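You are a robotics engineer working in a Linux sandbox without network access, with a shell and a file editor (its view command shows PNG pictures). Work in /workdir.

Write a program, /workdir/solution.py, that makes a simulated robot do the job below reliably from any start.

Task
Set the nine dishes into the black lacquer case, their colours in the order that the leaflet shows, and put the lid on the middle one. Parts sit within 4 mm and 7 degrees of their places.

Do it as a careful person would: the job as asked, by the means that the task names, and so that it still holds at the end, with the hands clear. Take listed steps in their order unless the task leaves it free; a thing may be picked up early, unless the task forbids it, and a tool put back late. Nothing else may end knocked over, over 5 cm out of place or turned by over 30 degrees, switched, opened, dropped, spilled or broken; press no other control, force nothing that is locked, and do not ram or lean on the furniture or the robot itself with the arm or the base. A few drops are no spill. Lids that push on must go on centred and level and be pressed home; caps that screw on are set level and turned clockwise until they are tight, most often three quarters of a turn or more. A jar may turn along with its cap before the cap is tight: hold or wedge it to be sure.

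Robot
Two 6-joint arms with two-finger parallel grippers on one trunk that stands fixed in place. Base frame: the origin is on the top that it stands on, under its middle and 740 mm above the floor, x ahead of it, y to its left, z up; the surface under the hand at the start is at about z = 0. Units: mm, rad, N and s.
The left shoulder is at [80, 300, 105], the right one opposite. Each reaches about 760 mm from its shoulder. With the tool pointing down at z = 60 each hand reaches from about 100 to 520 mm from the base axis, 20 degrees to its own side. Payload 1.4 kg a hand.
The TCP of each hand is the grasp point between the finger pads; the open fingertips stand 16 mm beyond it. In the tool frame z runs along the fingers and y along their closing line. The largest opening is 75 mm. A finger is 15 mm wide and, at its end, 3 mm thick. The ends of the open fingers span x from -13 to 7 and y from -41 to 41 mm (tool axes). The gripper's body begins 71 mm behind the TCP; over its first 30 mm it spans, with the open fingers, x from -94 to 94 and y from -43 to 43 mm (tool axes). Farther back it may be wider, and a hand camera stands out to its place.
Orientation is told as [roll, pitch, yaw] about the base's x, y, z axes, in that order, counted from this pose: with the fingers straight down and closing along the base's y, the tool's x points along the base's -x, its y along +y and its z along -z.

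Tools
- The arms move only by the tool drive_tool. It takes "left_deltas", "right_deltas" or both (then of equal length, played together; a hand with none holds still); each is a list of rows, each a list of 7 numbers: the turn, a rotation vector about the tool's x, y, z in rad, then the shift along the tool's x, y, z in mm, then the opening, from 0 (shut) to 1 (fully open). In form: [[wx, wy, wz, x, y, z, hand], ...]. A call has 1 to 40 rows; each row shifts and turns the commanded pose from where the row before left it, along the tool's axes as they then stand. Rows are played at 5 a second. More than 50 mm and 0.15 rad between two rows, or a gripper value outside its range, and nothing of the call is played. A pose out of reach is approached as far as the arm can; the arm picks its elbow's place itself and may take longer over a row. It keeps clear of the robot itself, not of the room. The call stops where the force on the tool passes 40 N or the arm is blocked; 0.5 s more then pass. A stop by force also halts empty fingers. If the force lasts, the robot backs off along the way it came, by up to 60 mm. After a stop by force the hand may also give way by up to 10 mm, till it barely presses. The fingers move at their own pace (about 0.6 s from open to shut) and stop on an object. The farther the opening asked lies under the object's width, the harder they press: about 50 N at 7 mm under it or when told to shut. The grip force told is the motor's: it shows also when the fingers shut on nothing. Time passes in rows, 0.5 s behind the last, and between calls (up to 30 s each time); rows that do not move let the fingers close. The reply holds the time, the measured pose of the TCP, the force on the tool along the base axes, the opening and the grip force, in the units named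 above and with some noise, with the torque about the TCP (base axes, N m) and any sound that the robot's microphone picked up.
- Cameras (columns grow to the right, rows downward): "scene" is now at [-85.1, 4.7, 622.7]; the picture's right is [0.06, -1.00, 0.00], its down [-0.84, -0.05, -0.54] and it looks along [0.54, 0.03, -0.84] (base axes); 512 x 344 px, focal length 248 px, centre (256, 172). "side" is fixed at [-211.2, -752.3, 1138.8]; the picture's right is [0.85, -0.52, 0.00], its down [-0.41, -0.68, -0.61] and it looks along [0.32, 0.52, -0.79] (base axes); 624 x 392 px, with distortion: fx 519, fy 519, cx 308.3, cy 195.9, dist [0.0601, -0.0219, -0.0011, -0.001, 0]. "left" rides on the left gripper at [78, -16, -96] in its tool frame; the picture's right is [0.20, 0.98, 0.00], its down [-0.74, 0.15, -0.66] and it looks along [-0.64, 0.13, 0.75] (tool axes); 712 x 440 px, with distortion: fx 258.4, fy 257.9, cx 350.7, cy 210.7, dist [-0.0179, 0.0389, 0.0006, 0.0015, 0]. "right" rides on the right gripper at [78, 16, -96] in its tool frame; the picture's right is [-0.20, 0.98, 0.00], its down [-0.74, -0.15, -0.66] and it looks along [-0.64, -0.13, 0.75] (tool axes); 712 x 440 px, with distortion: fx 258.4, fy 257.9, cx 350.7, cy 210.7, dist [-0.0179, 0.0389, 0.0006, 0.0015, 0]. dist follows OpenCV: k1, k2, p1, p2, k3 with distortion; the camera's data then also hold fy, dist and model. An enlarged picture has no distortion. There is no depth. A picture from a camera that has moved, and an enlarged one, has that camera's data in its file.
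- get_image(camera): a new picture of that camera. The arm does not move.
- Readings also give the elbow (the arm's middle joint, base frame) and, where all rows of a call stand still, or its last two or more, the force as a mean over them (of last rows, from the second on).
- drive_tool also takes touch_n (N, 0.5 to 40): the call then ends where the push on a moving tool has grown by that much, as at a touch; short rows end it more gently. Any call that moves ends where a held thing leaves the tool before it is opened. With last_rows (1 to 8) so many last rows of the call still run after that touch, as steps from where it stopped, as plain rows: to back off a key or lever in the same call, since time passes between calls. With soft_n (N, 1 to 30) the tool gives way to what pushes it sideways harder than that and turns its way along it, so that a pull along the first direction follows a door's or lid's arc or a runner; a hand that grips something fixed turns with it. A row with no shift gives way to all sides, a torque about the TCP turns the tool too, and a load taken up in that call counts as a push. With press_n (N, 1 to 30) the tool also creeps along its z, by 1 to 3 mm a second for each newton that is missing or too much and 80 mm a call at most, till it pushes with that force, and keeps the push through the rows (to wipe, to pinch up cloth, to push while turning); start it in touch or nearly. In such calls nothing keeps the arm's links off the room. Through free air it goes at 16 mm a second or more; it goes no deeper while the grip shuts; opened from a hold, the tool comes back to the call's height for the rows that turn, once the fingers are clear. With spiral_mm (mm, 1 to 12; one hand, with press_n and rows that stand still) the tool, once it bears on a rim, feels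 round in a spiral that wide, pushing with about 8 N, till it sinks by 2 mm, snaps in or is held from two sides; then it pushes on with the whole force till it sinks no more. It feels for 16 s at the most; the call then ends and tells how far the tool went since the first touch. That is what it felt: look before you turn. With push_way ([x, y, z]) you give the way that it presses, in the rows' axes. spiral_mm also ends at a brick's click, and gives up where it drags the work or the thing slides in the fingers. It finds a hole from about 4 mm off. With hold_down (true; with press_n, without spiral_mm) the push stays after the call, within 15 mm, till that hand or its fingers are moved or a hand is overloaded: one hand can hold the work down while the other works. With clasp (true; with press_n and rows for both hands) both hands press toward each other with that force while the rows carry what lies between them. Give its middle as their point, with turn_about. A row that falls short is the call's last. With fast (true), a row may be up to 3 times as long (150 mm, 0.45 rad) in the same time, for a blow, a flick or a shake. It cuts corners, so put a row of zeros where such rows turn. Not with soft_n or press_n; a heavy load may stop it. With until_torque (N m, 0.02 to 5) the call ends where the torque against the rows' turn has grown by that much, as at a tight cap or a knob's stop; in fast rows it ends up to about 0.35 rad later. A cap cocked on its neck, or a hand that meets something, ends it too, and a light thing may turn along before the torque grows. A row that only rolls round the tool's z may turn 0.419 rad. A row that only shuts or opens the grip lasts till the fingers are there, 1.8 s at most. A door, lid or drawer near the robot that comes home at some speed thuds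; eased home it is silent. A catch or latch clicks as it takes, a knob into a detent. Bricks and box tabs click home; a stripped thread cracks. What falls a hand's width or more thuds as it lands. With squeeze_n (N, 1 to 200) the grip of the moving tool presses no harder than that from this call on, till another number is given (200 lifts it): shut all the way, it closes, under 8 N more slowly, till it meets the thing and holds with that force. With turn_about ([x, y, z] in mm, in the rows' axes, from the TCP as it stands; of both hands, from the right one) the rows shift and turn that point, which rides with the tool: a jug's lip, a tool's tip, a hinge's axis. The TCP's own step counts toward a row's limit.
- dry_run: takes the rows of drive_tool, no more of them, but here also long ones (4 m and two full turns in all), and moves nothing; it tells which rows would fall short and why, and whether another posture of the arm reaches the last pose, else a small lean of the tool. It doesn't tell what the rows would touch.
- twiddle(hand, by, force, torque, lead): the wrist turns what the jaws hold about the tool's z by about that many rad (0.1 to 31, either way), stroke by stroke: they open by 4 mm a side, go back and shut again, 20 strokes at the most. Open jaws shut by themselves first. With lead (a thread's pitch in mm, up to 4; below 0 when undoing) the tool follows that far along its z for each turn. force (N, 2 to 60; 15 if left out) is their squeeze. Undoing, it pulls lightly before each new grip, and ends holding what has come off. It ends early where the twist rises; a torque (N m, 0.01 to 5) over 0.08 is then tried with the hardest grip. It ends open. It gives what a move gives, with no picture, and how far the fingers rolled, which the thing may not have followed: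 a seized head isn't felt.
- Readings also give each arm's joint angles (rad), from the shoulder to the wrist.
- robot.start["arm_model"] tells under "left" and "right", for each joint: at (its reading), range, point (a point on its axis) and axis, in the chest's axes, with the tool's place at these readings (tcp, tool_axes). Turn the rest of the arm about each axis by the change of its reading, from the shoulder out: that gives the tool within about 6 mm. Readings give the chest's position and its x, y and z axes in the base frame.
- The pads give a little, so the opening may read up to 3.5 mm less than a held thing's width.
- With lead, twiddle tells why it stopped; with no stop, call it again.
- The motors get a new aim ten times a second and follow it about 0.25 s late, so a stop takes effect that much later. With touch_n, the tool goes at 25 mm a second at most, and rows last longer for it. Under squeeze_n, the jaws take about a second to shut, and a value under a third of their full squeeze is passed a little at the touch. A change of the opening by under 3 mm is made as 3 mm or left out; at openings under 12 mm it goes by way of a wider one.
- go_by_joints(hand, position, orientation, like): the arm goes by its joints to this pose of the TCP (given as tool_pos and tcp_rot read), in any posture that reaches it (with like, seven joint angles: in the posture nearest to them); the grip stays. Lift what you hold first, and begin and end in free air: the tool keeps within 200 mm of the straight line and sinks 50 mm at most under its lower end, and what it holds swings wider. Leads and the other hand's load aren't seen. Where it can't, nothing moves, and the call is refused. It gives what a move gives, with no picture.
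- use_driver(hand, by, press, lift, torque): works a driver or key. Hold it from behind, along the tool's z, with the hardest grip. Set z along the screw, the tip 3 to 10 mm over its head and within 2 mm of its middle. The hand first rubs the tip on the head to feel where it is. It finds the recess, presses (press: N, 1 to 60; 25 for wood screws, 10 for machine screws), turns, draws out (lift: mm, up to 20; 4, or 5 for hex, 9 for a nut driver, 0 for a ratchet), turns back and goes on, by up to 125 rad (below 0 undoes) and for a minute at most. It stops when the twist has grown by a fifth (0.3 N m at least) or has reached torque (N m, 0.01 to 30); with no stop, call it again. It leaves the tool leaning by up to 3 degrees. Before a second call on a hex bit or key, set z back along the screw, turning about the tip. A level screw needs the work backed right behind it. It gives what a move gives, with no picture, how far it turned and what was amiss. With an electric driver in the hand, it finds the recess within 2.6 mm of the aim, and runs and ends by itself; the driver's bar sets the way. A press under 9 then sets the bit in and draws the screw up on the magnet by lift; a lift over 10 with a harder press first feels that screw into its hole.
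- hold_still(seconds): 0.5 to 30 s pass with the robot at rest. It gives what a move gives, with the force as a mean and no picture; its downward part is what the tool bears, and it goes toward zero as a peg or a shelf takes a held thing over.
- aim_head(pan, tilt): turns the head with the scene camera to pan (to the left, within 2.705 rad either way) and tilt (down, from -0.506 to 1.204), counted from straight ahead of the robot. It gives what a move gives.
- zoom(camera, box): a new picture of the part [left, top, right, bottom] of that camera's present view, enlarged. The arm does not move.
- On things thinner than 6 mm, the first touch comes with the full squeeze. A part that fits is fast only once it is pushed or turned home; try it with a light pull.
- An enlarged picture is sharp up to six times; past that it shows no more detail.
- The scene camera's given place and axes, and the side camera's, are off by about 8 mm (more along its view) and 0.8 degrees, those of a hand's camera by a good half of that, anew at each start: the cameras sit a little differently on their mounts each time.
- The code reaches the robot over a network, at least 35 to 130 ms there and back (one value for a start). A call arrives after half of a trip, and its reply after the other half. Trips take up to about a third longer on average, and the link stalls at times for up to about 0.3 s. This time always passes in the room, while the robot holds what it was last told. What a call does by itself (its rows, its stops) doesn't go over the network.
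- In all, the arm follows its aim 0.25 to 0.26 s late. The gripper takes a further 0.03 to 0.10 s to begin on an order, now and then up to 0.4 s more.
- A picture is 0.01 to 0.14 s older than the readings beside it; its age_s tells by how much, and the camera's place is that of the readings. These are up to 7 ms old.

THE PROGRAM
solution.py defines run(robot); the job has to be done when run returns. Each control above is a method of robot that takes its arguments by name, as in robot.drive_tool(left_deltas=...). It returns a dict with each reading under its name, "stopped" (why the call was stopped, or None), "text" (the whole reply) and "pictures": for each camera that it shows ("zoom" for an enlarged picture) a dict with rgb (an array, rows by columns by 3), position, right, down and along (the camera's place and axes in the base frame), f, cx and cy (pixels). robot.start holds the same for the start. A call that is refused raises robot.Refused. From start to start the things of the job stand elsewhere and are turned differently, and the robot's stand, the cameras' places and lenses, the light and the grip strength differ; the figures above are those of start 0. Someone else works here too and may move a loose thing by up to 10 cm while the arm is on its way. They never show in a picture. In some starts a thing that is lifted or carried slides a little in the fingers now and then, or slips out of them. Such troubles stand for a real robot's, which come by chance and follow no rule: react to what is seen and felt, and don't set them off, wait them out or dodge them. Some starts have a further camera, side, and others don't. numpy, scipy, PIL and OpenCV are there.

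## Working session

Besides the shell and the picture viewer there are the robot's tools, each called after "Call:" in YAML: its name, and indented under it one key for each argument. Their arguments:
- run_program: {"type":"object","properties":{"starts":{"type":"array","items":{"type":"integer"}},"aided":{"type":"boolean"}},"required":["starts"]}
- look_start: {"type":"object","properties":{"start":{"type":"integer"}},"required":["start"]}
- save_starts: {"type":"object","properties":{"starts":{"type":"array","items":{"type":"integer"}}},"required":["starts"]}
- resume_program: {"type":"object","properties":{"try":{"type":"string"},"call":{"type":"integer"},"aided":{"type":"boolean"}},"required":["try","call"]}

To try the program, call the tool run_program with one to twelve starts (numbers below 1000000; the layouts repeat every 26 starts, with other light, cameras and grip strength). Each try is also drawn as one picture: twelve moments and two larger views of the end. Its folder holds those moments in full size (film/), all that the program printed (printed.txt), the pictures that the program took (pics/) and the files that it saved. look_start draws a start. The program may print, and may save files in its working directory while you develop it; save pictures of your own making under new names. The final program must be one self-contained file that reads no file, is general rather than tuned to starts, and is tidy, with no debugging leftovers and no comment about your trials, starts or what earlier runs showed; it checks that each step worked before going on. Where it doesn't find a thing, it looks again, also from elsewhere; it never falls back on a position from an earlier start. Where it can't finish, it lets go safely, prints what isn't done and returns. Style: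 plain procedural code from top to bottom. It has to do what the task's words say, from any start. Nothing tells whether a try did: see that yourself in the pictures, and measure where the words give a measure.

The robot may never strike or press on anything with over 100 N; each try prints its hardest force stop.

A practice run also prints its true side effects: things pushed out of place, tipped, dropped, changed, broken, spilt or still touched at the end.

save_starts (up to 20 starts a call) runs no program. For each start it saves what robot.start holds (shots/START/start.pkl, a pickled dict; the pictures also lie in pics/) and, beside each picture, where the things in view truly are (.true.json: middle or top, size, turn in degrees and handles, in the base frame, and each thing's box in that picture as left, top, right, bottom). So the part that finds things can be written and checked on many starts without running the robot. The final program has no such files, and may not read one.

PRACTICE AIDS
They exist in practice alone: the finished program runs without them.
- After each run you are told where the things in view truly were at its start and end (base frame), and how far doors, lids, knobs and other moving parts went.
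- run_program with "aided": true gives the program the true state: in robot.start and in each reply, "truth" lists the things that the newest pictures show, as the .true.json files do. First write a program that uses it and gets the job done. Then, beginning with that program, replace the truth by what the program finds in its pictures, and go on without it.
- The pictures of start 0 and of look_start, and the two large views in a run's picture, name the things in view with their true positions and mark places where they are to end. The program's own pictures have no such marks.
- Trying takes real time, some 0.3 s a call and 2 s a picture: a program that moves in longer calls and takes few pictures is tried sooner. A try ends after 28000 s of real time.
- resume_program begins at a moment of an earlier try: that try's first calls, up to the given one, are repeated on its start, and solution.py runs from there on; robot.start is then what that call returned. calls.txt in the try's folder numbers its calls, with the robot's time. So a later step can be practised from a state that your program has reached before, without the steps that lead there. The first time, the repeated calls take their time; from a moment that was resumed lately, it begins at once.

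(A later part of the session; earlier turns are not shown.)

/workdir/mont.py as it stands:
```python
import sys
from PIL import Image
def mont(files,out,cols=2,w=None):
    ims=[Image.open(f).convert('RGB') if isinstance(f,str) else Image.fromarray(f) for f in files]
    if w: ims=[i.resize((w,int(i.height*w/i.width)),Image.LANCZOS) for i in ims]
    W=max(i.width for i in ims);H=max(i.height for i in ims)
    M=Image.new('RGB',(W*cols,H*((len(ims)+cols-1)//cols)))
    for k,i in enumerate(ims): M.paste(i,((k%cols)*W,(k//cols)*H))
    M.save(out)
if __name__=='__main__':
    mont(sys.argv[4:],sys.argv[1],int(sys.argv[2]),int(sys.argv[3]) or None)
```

```bash
cd /workdir && cat src/c_vision.py src/d_kin.py
```

```text
# ---------------------------------------------------------------- fitting shapes to pictures

RIM_TONE = np.array([139.0, 82.0, 64.0])
EDGE_NOISE = 0.6


def view_of(picture, pose=None):
    """A picture made ready for fitting; pose is where its camera is believed to be."""
    if pose is None:
        axes = np.c_[picture["right"], picture["down"], picture["along"]]
        pose = frame(picture["position"], Rotation.from_matrix(axes).as_matrix())
    rgb = picture["rgb"].astype(np.float32)
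    gain = np.clip(170 / np.percentile(rgb[::4, ::4, 0], 90), 0.8, 1.8)
    return {"pose": pose, "tone": 16 * np.sqrt(gain * rgb + 2), "rgb": rgb,
            "focal": np.array([picture["f"], picture.get("fy", picture["f"])]),
            "centre": np.array([picture["cx"], picture["cy"]]) - 0.5,
            "dist": picture.get("dist", np.zeros(5)), "blocks": []}


def project(view, points):
    """The pixels of points of the base frame; those behind the camera land far outside."""
    local = carry(inverse(view["pose"]), points)
    x, y = np.moveaxis(np.clip(local[..., :2] / np.maximum(local[..., 2:], 1), -3, 3), -1, 0)
    k1, k2, p1, p2, k3 = view["dist"]
    r = x * x + y * y
    grow = 1 + r * (k1 + r * (k2 + r * k3))
    flat = np.stack([x * grow + 2 * p1 * x * y + p2 * (r + 2 * x * x),
                     y * grow + 2 * p2 * x * y + p1 * (r + 2 * y * y)], -1)
    return view["centre"] + view["focal"] * flat


def point_under(view, pixel, height):
    """Where the ray of a pixel meets the level plane at that height."""
    ray = view["pose"][:3, :3] @ np.r_[(np.asarray(pixel) - view["centre"]) / view["focal"], 1]
    return view["pose"][:3, 3] + ray * (height - view["pose"][2, 3]) / ray[2]


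def in_picture(view, pixels, border=2):
    rows, columns = view["rgb"].shape[:2]
    return np.all((pixels > border) & (pixels < [columns - 1 - border, rows - 1 - border]), -1)


def sample(image, pixels):
    grid = pixels.reshape(len(pixels), -1, 2).astype(np.float32)
    found = cv2.remap(image, grid, None, cv2.INTER_LINEAR, borderMode=cv2.BORDER_REPLICATE)
    return found.reshape(pixels.shape[:-1] + image.shape[2:])


def hidden(eye, points, blocks):
    """Which points lie behind or within one of the convex blocks, each given by its planes."""
    covered = np.zeros(len(points), bool)
    for planes in blocks:
        at_eye = planes[:, :3] @ eye + planes[:, 3]
        rate = (points - eye) @ planes[:, :3].T
        crossing = -at_eye / np.where(np.abs(rate) < 1e-9, 1e-9, rate)
        enters = np.where(rate < 0, crossing, 0).max(1)
        leaves = np.where(rate >= 0, crossing, 1).min(1)
        covered |= enters < leaves
    return covered


def visible_edges(view, shape, pose):
    """The pieces of a shape's edges that the camera can see."""
    edges, eye = shape["edges"], view["pose"][:3, 3]
    blocks = view["blocks"] + blocks_at(shape, pose)
    seen = np.ones(len(edges["a"]), bool)
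    for end in "ab":
        points = carry(pose, edges[end])
        seen &= in_picture(view, project(view, points)) & ~hidden(eye, points, blocks)
    towards = unit(carry(inverse(pose), eye) - edges["a"])
    seen &= (towards * edges["face"]).sum(1) > 0.2
    seen &= np.abs((towards * unit(edges["b"] - edges["a"])).sum(1)) < 0.95
    return {key: value[seen] for key, value in edges.items()}


def likeness(tone):
    """How much a tone looks like red lacquer that faces up, from 0 to 1."""
    r, g, b = np.moveaxis(tone - RIM_TONE, -1, 0)
    light = (r + g + b) / 3
    return np.exp(-0.5 * ((light / np.where(light < 0, 19, 32)) ** 2
                          + ((r - g + 0.6 * np.maximum(light, 0)) / 16) ** 2 + ((g - b) / 12) ** 2))


def edge_profiles(view, edges, pose, reach, spacing):
    """How well the picture answers each piece of edge at offsets across it, up to reach pixels."""
    middle = (edges["a"] + edges["b"]) / 2
    a, b, m, aside = (project(view, carry(pose, points))
                      for points in (edges["a"], edges["b"], middle, middle + edges["across"]))
    normal = unit(b - a)[:, ::-1] * [1, -1]
    scale = ((aside - m) * normal).sum(1)
    normal *= np.where(scale < 0, -1, 1)[:, None]
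    half = np.abs(scale) * edges["width"] / 2
    half = np.where(half > 0, np.maximum(half, 1.0), 0)
    count = int((reach + half.max() + 4) / spacing)
    offsets = np.arange(-count, count + 1) * spacing
    line = m[:, None] + (b - a)[:, None] * np.linspace(-0.5, 0.5, 9)[:, None]
    tone = sample(view["tone"], line[:, None] + (normal[:, None] * offsets[:, None])[:, :, None]).mean(2)
    slope = gaussian_filter1d(tone, 0.7 / spacing, axis=1, order=1) / spacing
    steep = np.linalg.norm(slope, axis=2)
    sharp = steep / (steep + 7)
    like = likeness(tone)

    def shifted(values, by):
        index = np.clip(np.arange(len(offsets)) + np.round(by / spacing)[:, None], 0, len(offsets) - 1)
        return np.take_along_axis(values, index.astype(int), 1)

    core = np.maximum(half - 1.3, 0)
    within = sum(shifted(like, core * share) for share in (-1, -0.5, 0, 0.5, 1)) / 5
    rough = sum(shifted(sharp, np.maximum(half - 2.2, 0) * share) for share in (-1, 0, 1)) / 3
    outer, inner = (shifted(sharp, side * half) * (1 - 0.5 * shifted(like, side * (half + 1.8))) for side in (-1, 1))
    band = (0.15 + 0.85 * within) * (outer + inner + 2 * np.sqrt(outer * inner)) / 4
    band *= np.where(half[:, None] > 2.2, 1 - 0.6 * rough, 0.9) * 1.5
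    rise = slope.sum(2) / (np.sqrt(3) * steep + 1e-6) * edges["light"][:, None]
    step = sharp * np.where(edges["light"][:, None] == 0, 1, np.clip(0.5 + rise, 0.15, 1))
    answer = np.where(half[:, None] > 0, band, step)
    answer *= in_picture(view, m[:, None] + normal[:, None] * offsets[:, None], 0)
    centre = carry(pose, middle)
    motion = np.concatenate([np.broadcast_to(np.eye(3), (len(m), 3, 3)), np.cross(np.eye(3), middle[:, None])], 1)
    moved = project(view, centre[:, None] + 1e-3 * motion @ pose[:3, :3].T)
    jacobian = ((moved - m[:, None]) * normal[:, None]).sum(2) / 1e-3
    return {"offsets": offsets, "answer": answer, "steep": steep, "half": half, "jacobian": jacobian}


def search_step(view, shape, pose, prior, spread, share):
    """The best step from pose that many starts find; they are drawn from a share of the spread."""
    edges = visible_edges(view, shape, pose)
    if len(edges["a"]) < 6:
        return np.zeros(6)
    probe = edge_profiles(view, edges, pose, 1, 1.0)["jacobian"] * spread
    reach = float(np.clip(2.5 * share * np.median(np.linalg.norm(probe, axis=1)), 4, 60))
    spacing = 0.5 if reach < 14 else 1.0
    found = edge_profiles(view, edges, pose, reach, spacing)
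    offsets, jacobian = found["offsets"], found["jacobian"] * spread
    answer = (found["answer"] ** 2 * edges["weight"][:, None]).astype(np.float32)
    home = step_between(pose, prior) / spread
    pieces = np.arange(len(answer))

    def look_up(table, steps):
        index = np.round((steps @ jacobian.T - offsets[0]) / spacing).astype(int)
        return table[pieces, np.clip(index, 0, len(offsets) - 1)]

    def worth(table, steps):
        return look_up(table, steps).sum(1) - 0.06 * ((steps - home) ** 2).sum(1)

    steps = np.random.default_rng(0).normal(size=(4000, 6)) * share
    steps[0] = 0
    widths = [width for width in (6.0, 3.5, 2.0, 1.2) if width < reach / 2.5]
    kept = np.zeros((0, 6))
    for width in widths:
        span = int(2.5 * width / spacing)
        near = np.lib.stride_tricks.sliding_window_view(np.pad(answer, ((0, 0), (span, span))), 2 * span + 1, 1)
        near = near * np.exp(-0.5 * (np.arange(-span, span + 1) * spacing / width) ** 2).astype(np.float32)
        pull, target = near.max(2), offsets + (near.argmax(2) - span) * spacing
        kept = np.r_[kept, steps[np.argsort(-worth(pull, steps))[:40]]]
        for _ in range(3):
            weight = look_up(pull, kept) / width ** 2
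            normal = (weight[:, None] * jacobian.T) @ jacobian + 0.12 * np.eye(6)
            right = (weight * look_up(target, kept)) @ jacobian + 0.12 * home
            kept = np.linalg.solve(normal, right[..., None])[..., 0]
    return kept[np.argmax(worth(pull, kept))] * spread


def edge_misses(view, edges, pose, window):
    """For each edge near its expected place: the jacobian, how far off it lies and how clear it is."""
    found = edge_profiles(view, edges, pose, window + 1, 0.25)
    offsets, steep, half = found["offsets"], found["steep"], found["half"]
    peak = (steep >= np.roll(steep, 1, 1)) & (steep > np.roll(steep, -1, 1))
    fit = np.where(np.abs(offsets) <= window, found["answer"], 0).max(1)
    pieces = np.arange(len(half))
    misses, weights = [], []
    for side in (-1, 1):
        away = offsets - side * half[:, None]
        merit = np.sqrt(steep) * peak * np.exp(-0.5 * (away / window) ** 2) * (np.abs(away) < 1.5 * window)
        best = np.clip(merit.argmax(1), 1, len(offsets) - 2)
        before, top, after = (steep[pieces, best + shift] for shift in (-1, 0, 1))
        misses.append(away[pieces, best] + 0.25 * np.clip((before - after) / (2 * (before + after) - 4 * top - 1e-6), -1, 1))
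        weights.append((merit.max(1) > 0) * (top / (top + 6)) ** 2 * np.clip(fit / 0.35, 0, 1) * edges["weight"]
                       * np.where(half > 0, 1, 0.5))
    return np.tile(found["jacobian"], (2, 1)), np.concatenate(misses), np.concatenate(weights), fit


def spread_of(shift, lean, yaw=None, rise=None):
    """How far a pose may be off along and about its own axes."""
    return np.array([shift, shift, rise or shift, lean, lean, yaw or lean], float)


def locate(view, shape, prior, spread):
    """Fit a shape to a picture, from a prior pose that may be off by about the spread.

    Gives the pose, the share of the edges in view that the picture bears out, and the pose's covariance.
    """
    pose = prior
    for share in (1.0, 0.4, 0.15):
        pose = nudged(pose, search_step(view, shape, pose, prior, spread, share))
    for window in (1.8, 1.3, 1.0):
        edges = visible_edges(view, shape, pose)
        if len(edges["a"]) < 6:
            return prior, 0.0, np.diag(spread ** 2)
        jacobian, misses, weights, fit = edge_misses(view, edges, pose, window)
        step, home = np.zeros(6), step_between(pose, prior)
        for _ in range(6):
            weight = weights / (1 + ((misses - jacobian @ step) / (0.4 * window)) ** 2) / EDGE_NOISE ** 2
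            normal = (jacobian.T * weight) @ jacobian + np.diag(spread ** -2.0)
            step = np.linalg.solve(normal, jacobian.T @ (weight * misses) + home / spread ** 2)
        pose = nudged(pose, step)
    quality = (np.clip(fit / 0.5, 0, 1) * edges["weight"]).sum() / (edges["weight"].sum() + 2)
    return pose, quality, np.linalg.inv(normal)


# ---------------------------------------------------------------- the arms' geometry

JOINTS = [0, 1, 3, 4, 5, 6]
DOWN = np.diag([-1.0, 1.0, -1.0])


def chain_of(start, side):
    """An arm's joints as lines of the base frame, and its tool's pose, at one set of readings."""
    model = start["arm_model"][side]
    chest = np.array(start["chest position"], float)
    axes = unit(np.array(model["axis"], float)[JOINTS])
    points = np.array(model["point"], float)[JOINTS] + chest
    twists = np.zeros((6, 4, 4))
    twists[:, :3, :3] = np.cross(np.eye(3), axes[:, None])
    twists[:, :3, 3] = np.cross(points, axes)
    tool_axes = Rotation.from_matrix(np.array(model["tool_axes"]).T).as_matrix()
    return {"at": np.array(model["at"])[JOINTS], "range": np.array(model["range"])[JOINTS], "axes": axes,
            "points": points, "twists": twists, "tool": frame(np.array(model["tcp"]) + chest, tool_axes)}


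def links_at(chain, joints):
    """How far each link has moved at these joint angles, which may come as a stack."""
    moved, links = np.eye(4), []
    for twist, angle in zip(chain["twists"], np.moveaxis(joints - chain["at"], -1, 0)[..., None, None]):
        moved = moved @ (np.eye(4) + np.sin(angle) * twist + (1 - np.cos(angle)) * (twist @ twist))
        links.append(moved)
    return np.stack(links, -3)


def tool_at(chain, joints):
    return links_at(chain, joints)[..., -1, :, :] @ chain["tool"]


def jacobian_at(chain, joints):
    """The tool's pose, and its shift and turn in the base frame for a turn of each joint."""
    links = links_at(chain, joints)
    tool = links[..., -1, :, :] @ chain["tool"]
    axes = (links[..., :3, :3] @ chain["axes"][..., None])[..., 0]
    points = (links[..., :3, :3] @ chain["points"][..., None])[..., 0] + links[..., :3, 3]
    columns = np.concatenate([np.cross(axes, tool[..., None, :3, 3] - points), axes], -1)
    return tool, np.swapaxes(columns, -1, -2)


def joints_for(chain, poses):
    """The joint angles that put the tool at each pose; not numbers where it is out of reach."""
    wrist = poses[..., :3, 3] - 44 * poses[..., :3, 0] - 166 * poses[..., :3, 2] - chain["points"][0]
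    bearing = np.arctan2(wrist[..., 1], wrist[..., 0])
    yaw = np.arctan2(-poses[..., 0, 1], poses[..., 1, 1])
    joints = np.zeros(bearing.shape + (6,)) + [0, 0.7, 1.4, 1.0, np.pi / 2, 0]
    joints[..., 0] = bearing * np.sign(chain["axes"][0, 2])
    joints[..., 5] = wrapped(yaw - bearing) * np.sign(chain["axes"][5, 2])
    lever = np.array([1, 1, 1, 200, 200, 200])
    for _ in range(16):
        tool, jacobian = jacobian_at(chain, joints)
        twist = np.cross(tool[..., :3, :3], poses[..., :3, :3], axis=-2).sum(-1) / 2
        miss = np.concatenate([poses[..., :3, 3] - tool[..., :3, 3], twist], -1) * lever
        if np.abs(miss).max() < 0.01:
            break
        rows = np.swapaxes(jacobian, -1, -2) * lever
        step = np.linalg.solve(rows @ np.swapaxes(rows, -1, -2) + 20 * np.eye(6), rows @ miss[..., None])[..., 0]
        joints += step / np.maximum(1, np.abs(step).max(-1, keepdims=True) / 0.4)
    return np.where(np.abs(miss).max(-1, keepdims=True) < 0.1, joints, np.nan)


def leeway(chain, joints):
    """How far the joints stay from the ends of their ranges."""
    room = np.minimum(joints - chain["range"][:, 0], chain["range"][:, 1] - joints).min(-1)
    return np.nan_to_num(room, nan=-1.0)


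def pointing_down(place, yaw, tilt=0.0):
    """A tool pose with the fingers down; a tilt leans the hand towards its camera."""
    return frame(place, turn([0, 0, yaw]) @ DOWN @ turn([0, -tilt, 0]))


def read_pose(reply, side):
    return frame(reply[side + "_tool_pos"], Rotation.from_euler("xyz", reply[side + "_tcp_rot"]).as_matrix() @ DOWN)
```

```bash
cd /workdir && cat src/e_motion.py src/g_plan.py
```

```text
# ---------------------------------------------------------------- moving the arms

FRICTION = np.array([0.005, 0.017, 0.009, 0.010, 0.011, 0.007])
INNER_RADIUS = 260.0
HAND_CORNERS = np.array([[x, y, z] for x in (-94, -47, 0, 47, 94) for y in (-43, 43) for z in (-71, -101)]
                        + [[105, y, z] for y in (-40, 40) for z in (-85, -125)]
                        + [[x, y, -200] for x in (-50, 80) for y in (-45, 45)], float)


def arm_of(robot, side):
    """All that is kept about an arm. Its errors are six joint offsets and a shift of its foot."""
    chain, pose = chain_of(robot.start, side), read_pose(robot.start, side)
    joints = joints_for(chain, pose)
    return {"robot": robot, "side": side, "chain": chain, "joints": joints, "aim": joints, "sent": pose,
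            "lead": np.array([-FRICTION, FRICTION]), "hand": 1.0, "opening": robot.start[side + "_opening"],
            "errors": np.zeros(9), "doubt": np.diag(np.r_[0.02, 0.02, 0.02, 0.04, 0.04, 0.05, 7, 7, 2] ** 2),
            "mount": inverse(pose) @ view_of(robot.start["pictures"][side])["pose"], "held": None, "grip": None,
            "adrift": False, "obstacles": []}


def tool_of(arm, joints=None, errors=None):
    """Where the tool truly is at these readings, as far as the arm's errors are known."""
    errors = arm["errors"] if errors is None else errors
    return frame(errors[6:]) @ tool_at(arm["chain"], (arm["joints"] if joints is None else joints) + errors[:6])


def readings_for(arm, poses):
    return joints_for(arm["chain"], frame(-arm["errors"][6:]) @ poses) - arm["errors"][:6]


def learn_errors(arm, seen, known):
    """Refine the arm's errors from a thing that its camera has seen at another pose than is known."""
    in_tool = inverse(tool_of(arm)) @ seen
    effect = np.array([step_between(seen, tool_of(arm, errors=arm["errors"] + change) @ in_tool)
                       for change in 1e-4 * np.eye(9)]).T / 1e-4
    miss = step_between(seen, known)
    spread = effect @ arm["doubt"] @ effect.T + np.diag(np.r_[2.5, 2.5, 2.5, 0.02, 0.02, 0.015] ** 2)
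    if miss @ np.linalg.solve(spread, miss) < 30:
        gain = arm["doubt"] @ effect.T @ np.linalg.inv(spread)
        arm["errors"] = arm["errors"] + gain @ miss
        arm["doubt"] = arm["doubt"] - gain @ effect @ arm["doubt"]
    return tool_of(arm) @ in_tool


def clearance(arm, tools):
    """How far the hand keeps from the tall things round it, at each of these tool poses."""
    corners = HAND_CORNERS @ np.swapaxes(tools[..., :3, :3], -1, -2) + tools[..., None, :3, 3]
    gaps = [(corners @ planes[:, :3].T + planes[:, 3]).max(-1).min(-1) for planes in arm["obstacles"]]
    return np.min(gaps + [np.full(tools.shape[:-2], 100.0)], 0)


def take_readings(arm, reply):
    arm["joints"] = joints_for(arm["chain"], read_pose(reply, arm["side"]))
    arm["opening"] = reply[arm["side"] + "_opening"]


def send(arm, aims, **options):
    """Drive through these joint aims; tells whether all of them were played."""
    rows = []
    for pose in tool_at(arm["chain"], np.array(aims)):
        step = step_between(arm["sent"], pose)
        rows.append([*step[3:].tolist(), *step[:3].tolist(), arm["hand"]])
        arm["sent"] = pose
    arm["aim"] = aims[-1]
    for first in range(0, len(rows), 40):
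        reply = arm["robot"].drive_tool(**{arm["side"] + "_deltas": rows[first:first + 40]}, **options)
        take_readings(arm, reply)
        if reply["stopped"]:
            arm["aim"], arm["sent"], arm["adrift"] = arm["joints"], read_pose(reply, arm["side"]), True
            return False
    return True


def regain_aim(arm):
    """After a stop the commanded pose is not known; a small move by the joints sets it anew."""
    pose = tool_at(arm["chain"], arm["joints"])
    angles = Rotation.from_matrix(pose[:3, :3] @ DOWN).as_euler("xyz")
    try:
        reply = arm["robot"].go_by_joints(hand=arm["side"], position=pose[:3, 3].tolist(), orientation=angles.tolist(),
                                          like=np.insert(arm["joints"], 2, 0).tolist())
    except arm["robot"].Refused:
        return
    arm["aim"], arm["sent"], arm["adrift"] = arm["joints"], pose, bool(reply["stopped"])
    take_readings(arm, reply)


def follow(arm, path, free=True):
    """Take the joints along a path. Each is aimed ahead by the lead that its friction asks for."""
    aims, aim, last, way = [], arm["aim"], arm["joints"], np.zeros(6, int)
    moved = np.zeros(6, bool)
    for joints in path:
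        moving = np.abs(joints - last) > 0.0015
        way = np.where(moving, joints > last, way)
        last = np.where(moving, joints, last)
        moved |= moving
        aim = np.where(moved, joints + arm["lead"][way, np.arange(6)], aim)
        aims.append(np.clip(aim, *arm["chain"]["range"].T))
    played = send(arm, aims)
    if played and free:
        arm["lead"][way, np.arange(6)] += 0.4 * moved * np.clip(path[-1] - arm["joints"], -0.008, 0.008)
    return played


def eased(length, pace):
    """The shares of a way at which its rows end, with a soft start and stop."""
    count = int(1.5 * length / pace) + 2
    share = np.arange(1, count + 1) / count
    return share * share * (3 - 2 * share)


def glide(arm, goal, pace=8.0, free=True):
    """Move the tool along a straight line, by at most pace mm a row."""
    start = tool_of(arm)
    step = step_between(start, goal)
    shares = eased(max(np.linalg.norm(step[:3]), 200 * np.linalg.norm(step[3:])), pace)
    path = readings_for(arm, np.array([nudged(start, step * share) for share in shares]))
    return leeway(arm["chain"], path).min() > -0.02 and follow(arm, path, free)


def way_across(arm, start, goal, shares):
    """Tool poses from start to goal: straight, but round the arm's foot and within the wrist's range."""
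    foot = arm["chain"]["points"][0, :2]
    ends = np.array([start[:2, 3], goal[:2, 3]]) - foot
    bearings, radii = np.arctan2(ends[:, 1], ends[:, 0]), np.linalg.norm(ends, axis=1)
    yaws = bearings + wrapped(np.array([yaw_of(pose[:3, :3] @ DOWN) for pose in (start, goal)]) - bearings)
    first, last = (turn([0, 0, -yaw]) @ pose[:3, :3] for yaw, pose in zip(yaws, (start, goal)))
    lean = turn_of(last @ first.T)
    poses = []
    for share in shares:
        bearing, radius, roll, height = (a + (b - a) * share for a, b in
                                         (bearings, radii, yaws - bearings, (start[2, 3], goal[2, 3])))
        sweep = bearings[1] - bearings[0] + 1e-9
        chord = radii.prod() * np.sin(sweep) / (radii[0] * np.sin(sweep * share) + radii[1] * np.sin(sweep * (1 - share)))
        radius = max(min(radius, chord), min(radius, INNER_RADIUS)) if abs(sweep) < 3 else radius
        place = np.r_[foot + radius * np.array([np.cos(bearing), np.sin(bearing)]), height]
        poses.append(frame(place, turn([0, 0, bearing + roll]) @ turn(lean * share) @ first))
    return np.array(poses)


def swing(arm, goal):
    """Move the raised tool across to another raised pose."""
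    start = tool_of(arm)
    rough = np.r_[[start], way_across(arm, start, goal, np.arange(1, 13) / 12)]
    steps = np.array([step_between(a, b) for a, b in zip(rough, rough[1:])])
    length = 12 * max(np.linalg.norm(steps[:, :3], axis=1).max(), 300 * np.linalg.norm(steps[:, 3:], axis=1).max())
    path = readings_for(arm, way_across(arm, start, goal, eased(length, 24.0 if arm["held"] else 34.0)))
    return leeway(arm["chain"], path).min() > -0.05 and follow(arm, path)


def set_fingers(arm, opening, squeeze=None):
    arm["hand"] = float(np.clip(opening / 75, 0, 1))
    send(arm, [arm["aim"]] * 5, **({"squeeze_n": squeeze} if squeeze else {}))


def raised(pose, by):
    return frame([0, 0, by]) @ pose


# ---------------------------------------------------------------- choosing an arm and a grip

TILTS = np.repeat([0.0, 0.15, 0.3, 0.45], 2)
TIP_HEIGHTS = {"ring": 17.0, "bowl": 39.5, "lid": 17.0}
CARRY_HEIGHT = 72.0


def grip_on(kind, yaw, tilt):
    """The tool's pose in a part's frame: across a ring dish's ends, on the bowl's wall or on the lid's knob."""
    tool = pointing_down([0, 0, 0], yaw, tilt)
    tips = UP * (TIP_HEIGHTS[kind] + 6 * np.sin(tilt))
    if kind == "bowl":
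        tips[1] += BOWL_RADIUS - BOWL_WALL / 2
    else:
        tips += unit(tool[:3, 0] * [1, 1, 0]) * (3.5 - 10 * np.tan(tilt))
    return frame(tips - 16 * tool[:3, 2]) @ tool


def grips_on(kind):
    return np.array([grip_on(kind, np.pi * index, tilt) for index, tilt in enumerate(TILTS)])


def place_of(index):
    """Where a part belongs in the case: the ring from the near side round to the right, the bowl, the lid."""
    if index < 8:
        return upright([0, 0, CASE_FLOOR], index * EIGHTH) @ frame([0, -RING_RADIUS, 0])
    return frame([0, 0, CASE_FLOOR + (BOWL_HEIGHT - LID_PLUG) * (index == 9)])


def twins(kind, pose):
    """All the poses in which a thing looks and fits the same."""
    return np.array([pose @ upright([0, 0, 0], index * EIGHTH) for index in range(1 if kind == "ring" else 8)])


def comfort(arm, kind, poses):
    """For each pose of a part and each grip, how well the arm can take or set it there; under 0 if it cannot."""
    low = poses[:, None] @ grips_on(kind)
    high = low.copy()
    high[..., 2, 3] += np.maximum(CARRY_HEIGHT - poses[:, None, 2, 3], 30)
    tools = np.array([low, high])
    room = np.minimum(leeway(arm["chain"], readings_for(arm, tools)) - 0.07, (clearance(arm, tools) - 12) / 150).min(0)
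    return np.where(room > 0, np.minimum(room, 0.2) + 0.01 * room + 0.2 * (0.5 - TILTS), -1)


def best_move(world, part, starts, goals):
    """The best arm and grip to carry a part from one of its start poses to one of the goals, or None."""
    best = None
    for arm in world["arms"]:
        here, there = comfort(arm, part["kind"], starts), comfort(arm, part["kind"], goals)
        for index, worth in enumerate(np.minimum(here.max(0), there.max(0))):
            merit = worth - 0.1 * part["failed"].count((arm["side"], index))
            if worth > 0 and (best is None or merit > best["merit"]):
                best = {"merit": merit, "arm": arm, "index": index, "grip": grips_on(part["kind"])[index],
                        "start": starts[here[:, index].argmax()], "goal": goals[there[:, index].argmax()]}
    return best


def relay_move(world, part, goals, spots):
    """A move to a free spot from which the part can be taken anew and brought to its goal, or None."""
    kind = part["kind"]
    onward = [comfort(arm, kind, goals).max(0) for arm in world["arms"]]
    for spot in spots:
        poses = np.array([upright(spot, yaw) for yaw in np.arange(16) * EIGHTH / 2])
        worth = np.max([np.minimum(comfort(arm, kind, poses), later).max(1) for arm, later in zip(world["arms"], onward)], 0)
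        if worth.max() > 0.15:
            move = best_move(world, part, twins(kind, part["pose"]), poses[worth > 0.15])
            if move is not None:
                return move
    return None
```

```bash
cd /workdir && cat src/h_handling.py devlog.py exp6.py dev.py
```

```text
# ---------------------------------------------------------------- looking with a hand's camera

def calibrate_camera(arm):
    """Find how the hand's camera truly sits from where the fingers show in its picture."""
    picture = arm["robot"].get_image(camera=arm["side"])["pictures"][arm["side"]]
    view = view_of(picture, arm["mount"])
    pose, quality, _ = locate(view, fingers_shape(arm["opening"]), np.eye(4), spread_of(4.5, 0.007))
    if quality > 0.7:
        arm["mount"] = inverse(pose) @ arm["mount"]
    return quality > 0.7


def hand_view(arm):
    picture = arm["robot"].get_image(camera=arm["side"])["pictures"][arm["side"]]
    tool = tool_of(arm)
    view = view_of(picture, tool @ arm["mount"])
    view["blocks"] = [planes_of(carry(tool, solid)) for solid in fingers_shape(arm["opening"])["solids"]]
    return view


def behind(view, shape, pose):
    """The view with one more thing that may hide others."""
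    return view | {"blocks": view["blocks"] + blocks_at(shape, pose)}


def sight(view, shape, prior, spreads):
    """A thing's pose in a view, sought ever wider round the prior; None where it does not show."""
    for spread in spreads:
        pose, quality, _ = locate(view, shape, prior, spread)
        if quality > 0.47 + 0.014 * spread[0]:
            return pose
    return None


def filled_case(world):
    """The case with all that sits in it, as one shape."""
    return joined([(SHAPES["case"], np.eye(4))] + [(SHAPES[part["kind"]], part["seat"])
                                                   for part in world["parts"] if part["seat"] is not None])


def look_at_held(arm, view, just_taken=False):
    """Measure anew how the part lies in the fingers if it has slid; tells whether it is still there."""
    kind, tool = arm["held"]["kind"], tool_of(arm)
    if abs(arm["opening"] - WIDTHS[kind]) > min(4, 0.6 * WIDTHS[kind]):
        return False
    before = tool @ inverse(arm["grip"])
    fits = [locate(view, SHAPES[kind], before, np.array(spread)) for spread in
            ([0.1, 0.1, 0.1, 0.002, 0.002, 0.002], [1.5, 0.7, 1.5, 0.03, 0.03, 0.015], [6, 1, 6, 0.04, 0.15, 0.04])]
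    merits = np.array([fit[1] for fit in fits]) - [just_taken, 0.05, 0.1]
    pose, quality, _ = fits[merits.argmax()]
    if merits.argmax() > 0:
        arm["grip"] = inverse(pose) @ tool
    return quality > 0.35


def look_into_case(world, arm, case, spreads):
    """The case's pose as the hand's camera sees it past the held part; None if either is missing."""
    view = hand_view(arm)
    held = behind(view, SHAPES[arm["held"]["kind"]], tool_of(arm) @ inverse(arm["grip"]))
    case = sight(held, filled_case(world), case, spreads)
    if case is None or not look_at_held(arm, behind(view, filled_case(world), case)):
        return None
    return case


# ---------------------------------------------------------------- taking and placing

WIDTHS = {"ring": 56.5, "bowl": 2.7, "lid": 16.0}
OPENINGS = {"ring": 75.0, "bowl": 20.0, "lid": 45.0}
HOVER = {"ring": 29.0, "bowl": 19.0, "lid": 28.0}
STAGES = {"ring": [(46, 2.6), (19, 2.2), (7, 1.5), (-2, 1.7)], "bowl": [(46, 2.6), (22, 2.4), (7, 1.3), (-2, 1.5)],
          "lid": [(13, 1.2), (-4, 2.0)]}
SQUEEZE = 45


def carried(pose):
    """A part's pose, raised to where it passes over the others."""
    return raised(pose, max(CARRY_HEIGHT - pose[2, 3], 28))


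def corner_miss(kind, pose, goal):
    """How far the corners of a part's foot stand sideways from where they should."""
    foot = SHAPES[kind]["hull"] * [1, 1, 0]
    return np.linalg.norm((carry(pose, foot) - carry(goal, foot))[:, :2], axis=1).max()


def take(world, arm, part, pose, grip):
    """Grip a part and lift it; tells whether the hand holds it."""
    kind, shape = part["kind"], SHAPES[part["kind"]]
    arm["hand"] = OPENINGS[kind] / 75
    if not swing(arm, raised(carried(pose), -10) @ grip):
        return False
    others, nearby = filled_case(world), inverse(pose) @ world["case"]
    seen = sight(behind(hand_view(arm), others, pose @ nearby), shape, pose, [spread_of(8, 0.06), spread_of(16, 0.12)])
    if seen is None:
        return False
    pose = learn_errors(arm, seen, pose)
    for above, limit in ((HOVER[kind], 3.0), (0, 2.0)):
        for _ in range(3):
            glide(arm, pose @ frame([0, 0, above]) @ grip)
            pose = sight(behind(hand_view(arm), others, pose @ nearby), shape, pose, [spread_of(3, 0.03), spread_of(8, 0.1)])
            if pose is None:
                return False
            miss = np.linalg.norm(step_between(pose @ frame([0, 0, above]) @ grip, tool_of(arm))[:3])
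            if miss < limit:
                break
        if miss > 2.5 * limit:
            return False
    set_fingers(arm, 0, SQUEEZE)
    arm["held"], arm["grip"] = part, inverse(pose) @ tool_of(arm)
    glide(arm, carried(pose) @ arm["grip"], 12.0)
    return look_at_held(arm, hand_view(arm), True)


def let_go(arm):
    """Ease off, open the fingers and draw the hand up; gives the pose at which the part was left."""
    kind, pose = arm["held"]["kind"], tool_of(arm) @ inverse(arm["grip"])
    send(arm, [arm["joints"] + arm["lead"].mean(0)] * 2)
    set_fingers(arm, WIDTHS[kind] + 13)
    arm["held"] = None
    glide(arm, raised(tool_of(arm), HOVER[kind] + 8))
    return pose


def set_down(arm, pose):
    """Stand the held part on a free spot; gives its pose there, or None."""
    if not swing(arm, carried(pose) @ arm["grip"]) or not look_at_held(arm, hand_view(arm)):
        return None
    glide(arm, raised(pose, 16) @ arm["grip"])
    for depth in (4, 10, 16):
        glide(arm, raised(pose, -depth) @ arm["grip"], 4.0, False)
        if (tool_of(arm) @ inverse(arm["grip"]))[2, 3] > pose[2, 3] - depth + 6:
            break
    return let_go(arm)


def set_in(world, arm, place):
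    """Lower the held part into its place, lining it up on the way; gives the pose in the case where it is left, or None."""
    part, kind = arm["held"], arm["held"]["kind"]
    if not swing(arm, carried(world["case"] @ place) @ arm["grip"]):
        return None
    case = look_into_case(world, arm, world["case"], [spread_of(6, 0.03), spread_of(14, 0.07)])
    if case is None:
        return None
    case = learn_errors(arm, case, world["case"])
    stage, last = 0, len(STAGES[kind]) - 1
    for attempt in range(24):
        above, limit = STAGES[kind][stage]
        glide(arm, case @ raised(place, above) @ arm["grip"], 5.0, stage < last)
        case = look_into_case(world, arm, case, [spread_of(1.5, 0.012), spread_of(5, 0.03)])
        if case is None:
            return None
        now = inverse(case) @ tool_of(arm) @ inverse(arm["grip"])
        note("stage", part["name"], above, step_between(place, now), corner_miss(kind, now, place))
        lined_up = corner_miss(kind, now, place) < limit * (1 + attempt / 20)
        height = now[2, 3] - place[2, 3]
        if stage == last and lined_up and height < 2 + attempt / 15:
            break
        if stage == last or height > above + 6:
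            stage = max(stage - 1, 0)
        elif lined_up:
            stage += 1
    else:
        return None
    pose = let_go(arm)
    view = hand_view(arm)
    case = sight(behind(view, SHAPES[kind], pose), filled_case(world), case, [spread_of(2, 0.015), spread_of(5, 0.03)])
    if case is None:
        return now
    pose = sight(behind(view, filled_case(world), case), SHAPES[kind], case @ now, [spread_of(2, 0.03), spread_of(5, 0.1)])
    return now if pose is None else inverse(case) @ pose


def park(arm, bearing=1.3):
    """Raise the hand, swing it aside and bring its command into step with the aim that is kept here."""
    sign = 1 if arm["side"] == "left" else -1
    tool = tool_of(arm)
    low = carry(tool @ inverse(arm["grip"]), [0, 0, 0])[2] if arm["held"] else tool[2, 3] - 16
    if low < CARRY_HEIGHT - 8:
        glide(arm, raised(tool, CARRY_HEIGHT - low))
    place = arm["chain"]["points"][0] * [1, 1, 0] + [330 * np.cos(bearing), 330 * sign * np.sin(bearing), 130]
    swing(arm, pointing_down(place, sign * bearing, 0.3))
    if arm["adrift"]:
        regain_aim(arm)


import pickle,time
LOG=[];NOTES=[];MOVES=[];STATE={'truth':None}
def tp(t): return upright([*t['centre'][:2],t['centre'][2]-t['size'][2]/2],np.radians(t['yaw']))
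def true_rel(name):
    t={x['name']:x for x in STATE['truth'] or []}
    if name not in t or 'lacquer case' not in t: return ''
    i=NAMES.index(name);s=step_between(tp(t['lacquer case'])@place_of(i),tp(t[name]))
    return f"T {s[:3].round(1)} tilt {t[name]['tilt']} yaw {np.degrees(wrapped(s[5],EIGHTH)):.0f}"
def note(*a):
    NOTES.append(a)
    if a[0] in('stage','left'): print(a[0],a[1][:6],a[2],np.round(a[3][:3],1),np.degrees(a[3][3:]).round(1),round(a[4],1),true_rel(a[1]))
    else: print(*a)
_locate=locate
def locate(view,shape,prior,spread):
    r=_locate(view,shape,prior,spread)
    LOG.append(dict(pic=view.get('pic'),pose=view['pose'],blocks=view['blocks'],shape=next((k for k,s in SHAPES.items() if s is shape),shape),prior=prior,spread=spread,r=r,note=len(NOTES),truth=STATE['truth']))
    return r
_view_of=view_of
def view_of(picture,pose=None):
    return _view_of(picture,pose)|{'pic':picture}
_follow=follow
def follow(arm,path,free=True):
    q0=arm['joints'];r=_follow(arm,path,free)
    MOVES.append(dict(side=arm['side'],q0=q0,path=path,q=arm['joints'],aim=arm['aim'],free=free,ok=r,held=bool(arm['held']),lead=arm['lead'].copy(),note=len(NOTES),opening=arm['opening']))
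    if not r: print('STOPPED',arm['side'],tool_of(arm)[:3,3].round())
    return r
class Spy:
    def __init__(s,r): s.r=r;s.start=r.start;s.Refused=r.Refused;STATE['truth']=r.start.get('truth')
    def __getattr__(s,n):
        def f(**k):
            x=getattr(s.r,n)(**k)
            if x.get('pictures') and 'truth' in x: STATE['truth']=x['truth']
            if x.get('stopped'): print('STOP',n,x['stopped'])
            return x
        return f
def dump(**kw): pickle.dump(dict(log=LOG,notes=NOTES,moves=MOVES,**kw),open('log.pkl','wb'))
NAMES=['carrot dish','cucumber dish','egg yolk dish','beef dish','egg white dish','pepper dish','mushroom dish','radish dish','wheat wrap dish','inlaid lid']
def run(robot):
    robot=Spy(robot);t={x['name']:x for x in robot.start['truth']}
    arms=[arm_of(robot,s) for s in('left','right')]
    world=dict(arms=arms,case=tp(t['lacquer case']),parts=[dict(name=n,index=i,kind='ring' if i<8 else 'bowl' if i==8 else 'lid',seat=None,failed=[]) for i,n in enumerate(NAMES)])
    try:
        for a in arms: calibrate_camera(a);park(a)
        for _ in range(24):
            part=next((p for p in world['parts'] if p['seat'] is None),None)
            if part is None: break
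            t.update({x['name']:x for x in robot.get_image(camera='scene')['truth']})
            if part['name'] not in t: print('unseen');break
            world['case']=tp(t['lacquer case']);part['pose']=tp(t[part['name']]);k=part['kind'];i=part['index']
            place=place_of(i) if i<9 else world['parts'][8]['seat']@frame([0,0,BOWL_HEIGHT-LID_PLUG])
            goals=twins(k,world['case']@place)
            m=best_move(world,part,twins(k,part['pose']),goals);relay=m is None
            if relay:
                sp=[np.array([x,y,0.]) for x in range(120,260,20) for y in range(-200,201,20)]
                sp=[s for s in sp if all(np.linalg.norm(s[:2]-u['centre'][:2])>(175 if 'case' in n else 115) for n,u in t.items() if n in NAMES or 'case' in n) and np.linalg.norm(s[:2]-[30,0])>150 and np.linalg.norm(abs(s[:2])-[60,300])>190]
                sp.sort(key=lambda s:np.linalg.norm(s-part['pose'][:3,3]))
                m=relay_move(world,part,goals,sp)
            if m is None: print(part['name'],'no plan');break
            a=m['arm'];print(part['name'],a['side'],m['index'],round(m['merit'],2),'relay' if relay else '')
            if not take(world,a,part,m['start'],m['grip']):
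                print('TAKE FAILED',a['opening'])
                part['failed'].append((a['side'],m['index']))
                if a['held']: let_go(a)
            elif relay: print('set down',set_down(a,m['goal'])[:3,3].round(),m['goal'][:3,3])
            else:
                s=step_between(m['grip'],a['grip']);print(' opening',a['opening'],'grip off',s[:3].round(1),np.degrees(s[3:]).round(1))
                place=inverse(world['case'])@m['goal'];now=set_in(world,a,place)
                if now is None:
                    print('SEAT FAILED',a['opening'])
                    if a['opening']>.5*WIDTHS[k]: break
                    a['held']=None;park(a);continue
                note('left',part['name'],0,step_between(place,now),corner_miss(k,now,place))
                part['seat']=place if i<8 else upright([*now[:2,3],place[2,3]],yaw_of(now))
            park(a)
            p=robot.get_image(camera='scene')['pictures']['scene'];v=view_of(p);u=project(v,world['case'][:3,3])
            z=robot.zoom(camera='scene',box=[u[0]-66,u[1]-48,u[0]+66,u[1]+40]);NOTES.append(('zoom',z['pictures']['zoom'],STATE['truth']))
        print('\n'*3)
        for n in NAMES: print(n,true_rel(n),' '*120)
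    finally: dump(truth=t)
import glob,pickle,time,sys
for f in ('a_head','b_shapes','c_vision','d_kin','e_motion','g_plan','h_handling'): exec(compile(open(f'/workdir/src/{f}.py').read(),f,'exec'))
from mont import mont
def drawfit(view,shape,pose,im=None,k=2,col=(0,255,255)):
    if im is None: im=cv2.resize(np.uint8(255*(view['rgb']/255)**.75),None,fx=k,fy=k,interpolation=cv2.INTER_CUBIC)
    e=visible_edges(view,shape,pose)
    for a,b,c,w in zip(e['a'],e['b'],e['across'],e['width']):
        for s in ((-.5,.5) if w else (0,)):
            u=(project(view,carry(pose,np.array([a,a+(b-a)*.6])+s*w*c))+.5)*k-.5
            cv2.polylines(im,[np.int32(u*16)],False,col,1,cv2.LINE_AA,4)
    return im
def crop(view,shape,pose,im,k=2,size=400):
    u=(project(view,carry(pose,shape['hull']))+.5)*k;c=(u.max(0)+u.min(0))/2;r=(u.max(0)-u.min(0)).max()*.62
    return cv2.warpAffine(im,np.array([[size/2/r,0,size/2-c[0]*size/2/r],[0,size/2/r,size/2-c[1]*size/2/r]]),(size,size),flags=cv2.INTER_CUBIC)
def kind_of(n): return 'case' if 'case' in n else 'lid' if 'lid' in n else 'bowl' if 'wrap' in n else None if ('board' in n or 'leaf' in n or 'grill' in n) else 'ring'
def true_pose(t): return upright([*t['centre'][:2],t['centre'][2]-t['size'][2]/2],np.radians(t['yaw']))
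```

View /workdir/start0/pics/000_scene.png

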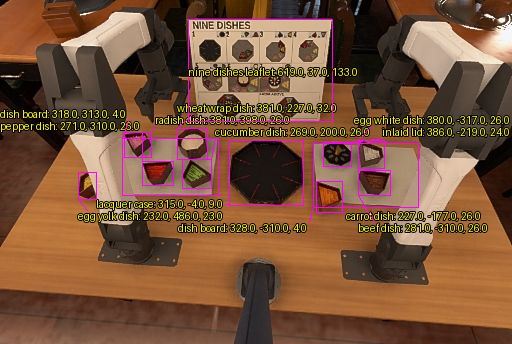

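```bash
cd /workdir && cat t17.py mkD.py show.py t13.py mont.py lay.py && ls runs runs/011_start3 runs/011_start3/pics | head -60
```

```text
from dev import *
D=pickle.load(open('D.pkl','rb'));np.set_printoptions(precision=1,suppress=True,linewidth=200)
def prep(d):
    v=view_of(d['pic'],d['pose']);v['blocks']=d['fingers'];case=d['case'];rel=d['rel'];n=d['name']
    w=behind(v,SHAPES[kind_of(n)],d['own'])
    for m,(p,t) in rel.items():
        if m!=n and t>0: w=behind(w,SHAPES[kind_of(m)],case@p)
    comp=joined([(SHAPES['case'],np.eye(4))]+[(SHAPES[kind_of(m)],p) for m,(p,t) in rel.items() if m!=n and t==0])
    c,qc,cov=locate(w,comp,case,spread_of(3,.03))
    w=behind(v,SHAPES['case'],c)
    for m,(p,t) in rel.items():
        if m!=n: w=behind(w,SHAPES[kind_of(m)],c@p)
    return w,c
def err(d,c,e):
    p,t=d['rel'][d['name']];e=inverse(c)@e;eye=carry(inverse(c),d['pose'][:3,3]);mid=carry(p,[0,0,18]);h=unit((mid-eye)*[1,1,0])
    x=carry(e,[0,0,18])-mid
    return np.array([x@h,x@np.cross(UP,h),x[2],np.degrees(lean_of(e))-t])
if __name__=='__main__':
  G={}
  for d in D:
    if kind_of(d['name'])!='ring': continue
    w,c=prep(d);e,q,cov=locate(w,SHAPES['ring'],d['own'],np.array([4,1,4,.04,.08,.04]))
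    G.setdefault((d['run'][4:],d['name'][:6],d['stage']),[]).append(np.r_[err(d,d['case'],d['own']),err(d,c,d['own']),err(d,c,e),q,np.sqrt(np.diag(cov))[[0,2]],np.degrees(np.sqrt(cov[4,4]))])
  for k,r in G.items():
    m=np.median(r,0)
    if k[2]=='stage' or abs(m[:3]).max()>1.5: print(*k,len(r),'run',m[:4],'truecomp',m[4:8],'refit',m[8:12],'sd',np.std(r,0)[8:11],m[12:])
from show import *
NAMES=['carrot dish','cucumber dish','egg yolk dish','beef dish','egg white dish','pepper dish','mushroom dish','radish dish','wheat wrap dish','inlaid lid']
D=[]
for run in sys.argv[1:]:
    L,P=entries(run)
    for i,p in enumerate(P):
        X=[l for l in p['fits'] if not isinstance(l['shape'],str)]
        if not X or i<2: continue
        l=X[-1];t={x['name']:x for x in p['truth']};n=L['notes'][min(p['note'],len(L['notes'])-1)]
        if 'lacquer case' not in t or n[0] not in('stage','left'): continue
        c=true_pose(t['lacquer case'])
        rel={m:(inverse(c)@true_pose(t[m]),t[m]['tilt']) for m in NAMES if m in t and np.hypot(*(np.array(t[m]['centre'][:2])-c[:2,3]))<100}
        own=[q for q in p['fits'] if isinstance(q['shape'],str)]
        if not own or n[1] not in rel: continue
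        D.append(dict(run=run,i=i,pic=p['pic'],pose=l['pose'],fingers=l['blocks'][:2],case=l['r'][0],rel=rel,name=n[1],stage=n[0],above=n[2],own=own[0]['prior'] if n[0]=='stage' else own[-1]['r'][0]))
pickle.dump(D,open('D.pkl','wb'));print(len(D))
from dev import *
def entries(run):
    L=pickle.load(open(f'runs/{run}/log.pkl','rb'));P=[]
    for l in L['log']:
        if not P or P[-1]['pic'] is not l['pic']: P.append(dict(pic=l['pic'],fits=[],note=l['note'],truth=l.get('truth')))
        P[-1]['fits'].append(l)
    return L,P
def draw(p,k=2,rows=None):
    im=None;last={}
    for l in p['fits']:
        key=l['shape'] if isinstance(l['shape'],str) else 'x'
        if key not in last or l['r'][1]>last[key]['r'][1]+.05: last[key]=l
    for l,c in zip(last.values(),((0,255,255),(0,255,0),(255,255,0),(255,0,255))):
        v=view_of(l['pic'],l['pose']);v['blocks']=l['blocks'];sh=SHAPES[l['shape']] if isinstance(l['shape'],str) else l['shape']
        im=drawfit(v,sh,l['r'][0],im,k,c)
    cv2.putText(im,' '.join(f"{l['r'][1]:.2f}" for l in p['fits']),(5,20),0,.7,(255,255,255),2)
    return im[:rows] if rows else im
if __name__=='__main__':
    L,P=entries(sys.argv[1])
    if len(sys.argv)<3:
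        for i,p in enumerate(P):
            n=L['notes'][p['note']] if p['note']<len(L['notes']) else ('',)
            print(i,' '.join((l['shape'][0] if isinstance(l['shape'],str) else 'x')+f"{l['r'][1]:.2f}" for l in p['fits']),(n[1][:6],n[2]) if n[0] in('stage','left') else '')
    else: mont([draw(P[int(i)],2,600 if 'dist' in P[int(i)]['pic'] else None) for i in sys.argv[2:]],'m1.png',2,980)
from show import *
ims=[];run=None
for a in sys.argv[1:]:
    if not a.isdigit(): L,P=entries(a);continue
    F=[l for l in P[int(a)]['fits'] if isinstance(l['shape'],str)];l=max(F,key=lambda l:l['r'][1]-.01*l['spread'][0]);sh=SHAPES[l['shape']]
    v=view_of(l['pic'],l['pose']);v['blocks']=l['blocks']
    im=crop(v,sh,l['r'][0],drawfit(v,sh,l['r'][0],None,5),5,640);cv2.putText(im,f"{a} {l['r'][1]:.2f}",(5,25),0,.9,(255,255,255),2);ims.append(im)
mont(ims,'m1.png',3)
import sys
from PIL import Image
def mont(files,out,cols=2,w=None):
    ims=[Image.open(f).convert('RGB') if isinstance(f,str) else Image.fromarray(f) for f in files]
    if w: ims=[i.resize((w,int(i.height*w/i.width)),Image.LANCZOS) for i in ims]
    W=max(i.width for i in ims);H=max(i.height for i in ims)
    M=Image.new('RGB',(W*cols,H*((len(ims)+cols-1)//cols)))
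    for k,i in enumerate(ims): M.paste(i,((k%cols)*W,(k//cols)*H))
    M.save(out)
if __name__=='__main__':
    mont(sys.argv[4:],sys.argv[1],int(sys.argv[2]),int(sys.argv[3]) or None)
import json,glob,pickle,numpy as np
def truth(s):
    T={}
    for f in glob.glob(f'/workdir/shots/{s}/pics/*.true.json'):
        for t in json.load(open(f))['things']:
            n=t['name']
            if 'board' in n: n+=' L' if t['centre'][1]>0 else ' R'
            T[n]=t
    return T
runs:
003_start0
004_start1
004_start10
004_start11
004_start16
004_start21
004_start27
005_start0
006_start0
006_start5
007_start18
007_start2
007_start6
007_start8
008_start0
008_start6
008_start9
009_start0
009_start9
010_start0
010_start12
010_start3
010_start9
011_start12
011_start21
011_start3
011_start9

runs/011_start3:
calls.txt
film
film.png
log.pkl
pics
printed.txt
solution.py

runs/011_start3/pics:
000_left.json
000_left.png
000_right.json
000_right.png
000_scene.json
000_scene.png
000_side.json
000_side.png
001_left.json
001_left.png
004_right.json
004_right.png
007_scene.json
007_scene.png
011_right.json
011_right.png
013_right.json
013_right.png
016_right.json
016_right.png
019_right.json
```

```bash
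cd /workdir && python show.py 011_start21 | awk 'NR>1' | grep -n -E "\(" | head -70
```

```text
9:9 r0.88 ('carrot', 46)
10:10 r0.75 ('carrot', 46)
11:11 r0.82 ('carrot', 46)
12:12 r0.65 ('carrot', 46)
13:13 r0.67 ('carrot', 46)
14:14 r0.58 r0.58 r0.58 ('carrot', 46)
15:15 x0.94 r0.51 r0.56 r0.56 ('carrot', 46)
16:16 x0.93 r0.54 r0.54 r0.54 ('carrot', 46)
17:17 x0.92 r0.56 r0.55 r0.55 ('carrot', 46)
18:18 x0.87 r0.52 r0.52 r0.51 ('carrot', 19)
19:19 x0.87 r0.54 r0.55 r0.55 ('carrot', 7)
20:20 x0.86 r0.54 r0.55 r0.54 ('carrot', 7)
21:21 x0.85 r0.49 r0.49 r0.49 ('carrot', -2)
22:22 x0.88 r0.83 ('carrot', 0)
23:23 r0.92 ('cucumb', 46)
24:24 r0.89 ('cucumb', 46)
25:25 r0.75 ('cucumb', 46)
26:26 r0.55 r0.58 r0.58 ('cucumb', 46)
27:27 x0.93 r0.71 r0.71 r0.71 ('cucumb', 46)
28:28 x0.91 r0.68 r0.68 r0.68 ('cucumb', 46)
29:29 x0.90 r0.65 r0.67 r0.67 ('cucumb', 19)
30:30 x0.88 r0.56 r0.57 r0.57 ('cucumb', 7)
31:31 x0.88 r0.56 r0.56 r0.56 ('cucumb', -2)
32:32 x0.90 r0.60 r0.60 r0.60 ('cucumb', 7)
33:33 x0.89 r0.57 r0.57 r0.57 ('cucumb', -2)
34:34 x0.90 r0.80 ('cucumb', 0)
40:40 r0.88 ('egg yo', 46)
41:41 r0.88 ('egg yo', 46)
42:42 r0.85 ('egg yo', 46)
43:43 r0.87 ('egg yo', 46)
44:44 r0.77 ('egg yo', 46)
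45:45 r0.66 r0.69 r0.71 ('egg yo', 46)
46:46 x0.94 r0.74 r0.73 r0.73 ('egg yo', 46)
47:47 x0.89 r0.73 r0.73 r0.73 ('egg yo', 46)
48:48 x0.87 r0.71 r0.70 r0.70 ('egg yo', 19)
49:49 x0.84 r0.67 r0.67 r0.67 ('egg yo', 7)
50:50 x0.84 r0.66 r0.66 r0.66 ('egg yo', -2)
51:51 x0.88 r0.88 ('egg yo', 0)
52:52 r0.89 ('beef d', 46)
53:53 r0.90 ('beef d', 46)
54:54 r0.79 ('beef d', 46)
55:55 r0.79 ('beef d', 46)
56:56 r0.81 ('beef d', 46)
57:57 r0.69 r0.79 r0.80 ('beef d', 46)
58:58 x0.95 r0.64 r0.65 r0.65 ('beef d', 46)
59:59 x0.90 r0.66 r0.66 r0.67 ('beef d', 46)
60:60 x0.91 r0.66 r0.66 r0.66 ('beef d', 46)
61:61 x0.92 r0.68 r0.68 r0.68 ('beef d', 46)
62:62 x0.89 r0.67 r0.67 r0.67 ('beef d', 46)
63:63 x0.84 r0.67 r0.66 r0.71 ('beef d', 19)
64:64 x0.84 r0.65 r0.66 r0.66 ('beef d', 7)
65:65 x0.79 r0.62 r0.63 r0.63 ('beef d', 7)
66:66 x0.82 r0.62 r0.63 r0.64 ('beef d', 7)
67:67 x0.86 r0.65 r0.67 r0.67 ('beef d', 7)
68:68 x0.88 r0.64 r0.65 r0.65 ('beef d', 7)
69:69 x0.86 r0.63 r0.63 r0.63 ('beef d', -2)
70:70 x0.92 r0.89 ('beef d', 0)
76:76 r0.92 ('egg wh', 46)
77:77 r0.86 ('egg wh', 46)
78:78 r0.85 ('egg wh', 46)
79:79 r0.90 ('egg wh', 46)
80:80 r0.74 ('egg wh', 46)
81:81 r0.80 ('egg wh', 46)
82:82 r0.77 ('egg wh', 46)
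83:83 r0.70 r0.71 r0.71 ('egg wh', 46)
84:84 x0.84 r0.52 r0.77 r0.78 ('egg wh', 46)
85:85 x0.84 r0.77 r0.76 r0.71 ('egg wh', 46)
86:86 x0.83 r0.75 r0.77 r0.74 ('egg wh', 46)
87:87 x0.84 r0.76 r0.76 r0.75 ('egg wh', 46)
88:88 x0.78 r0.77 r0.78 r0.78 ('egg wh', 19)
```

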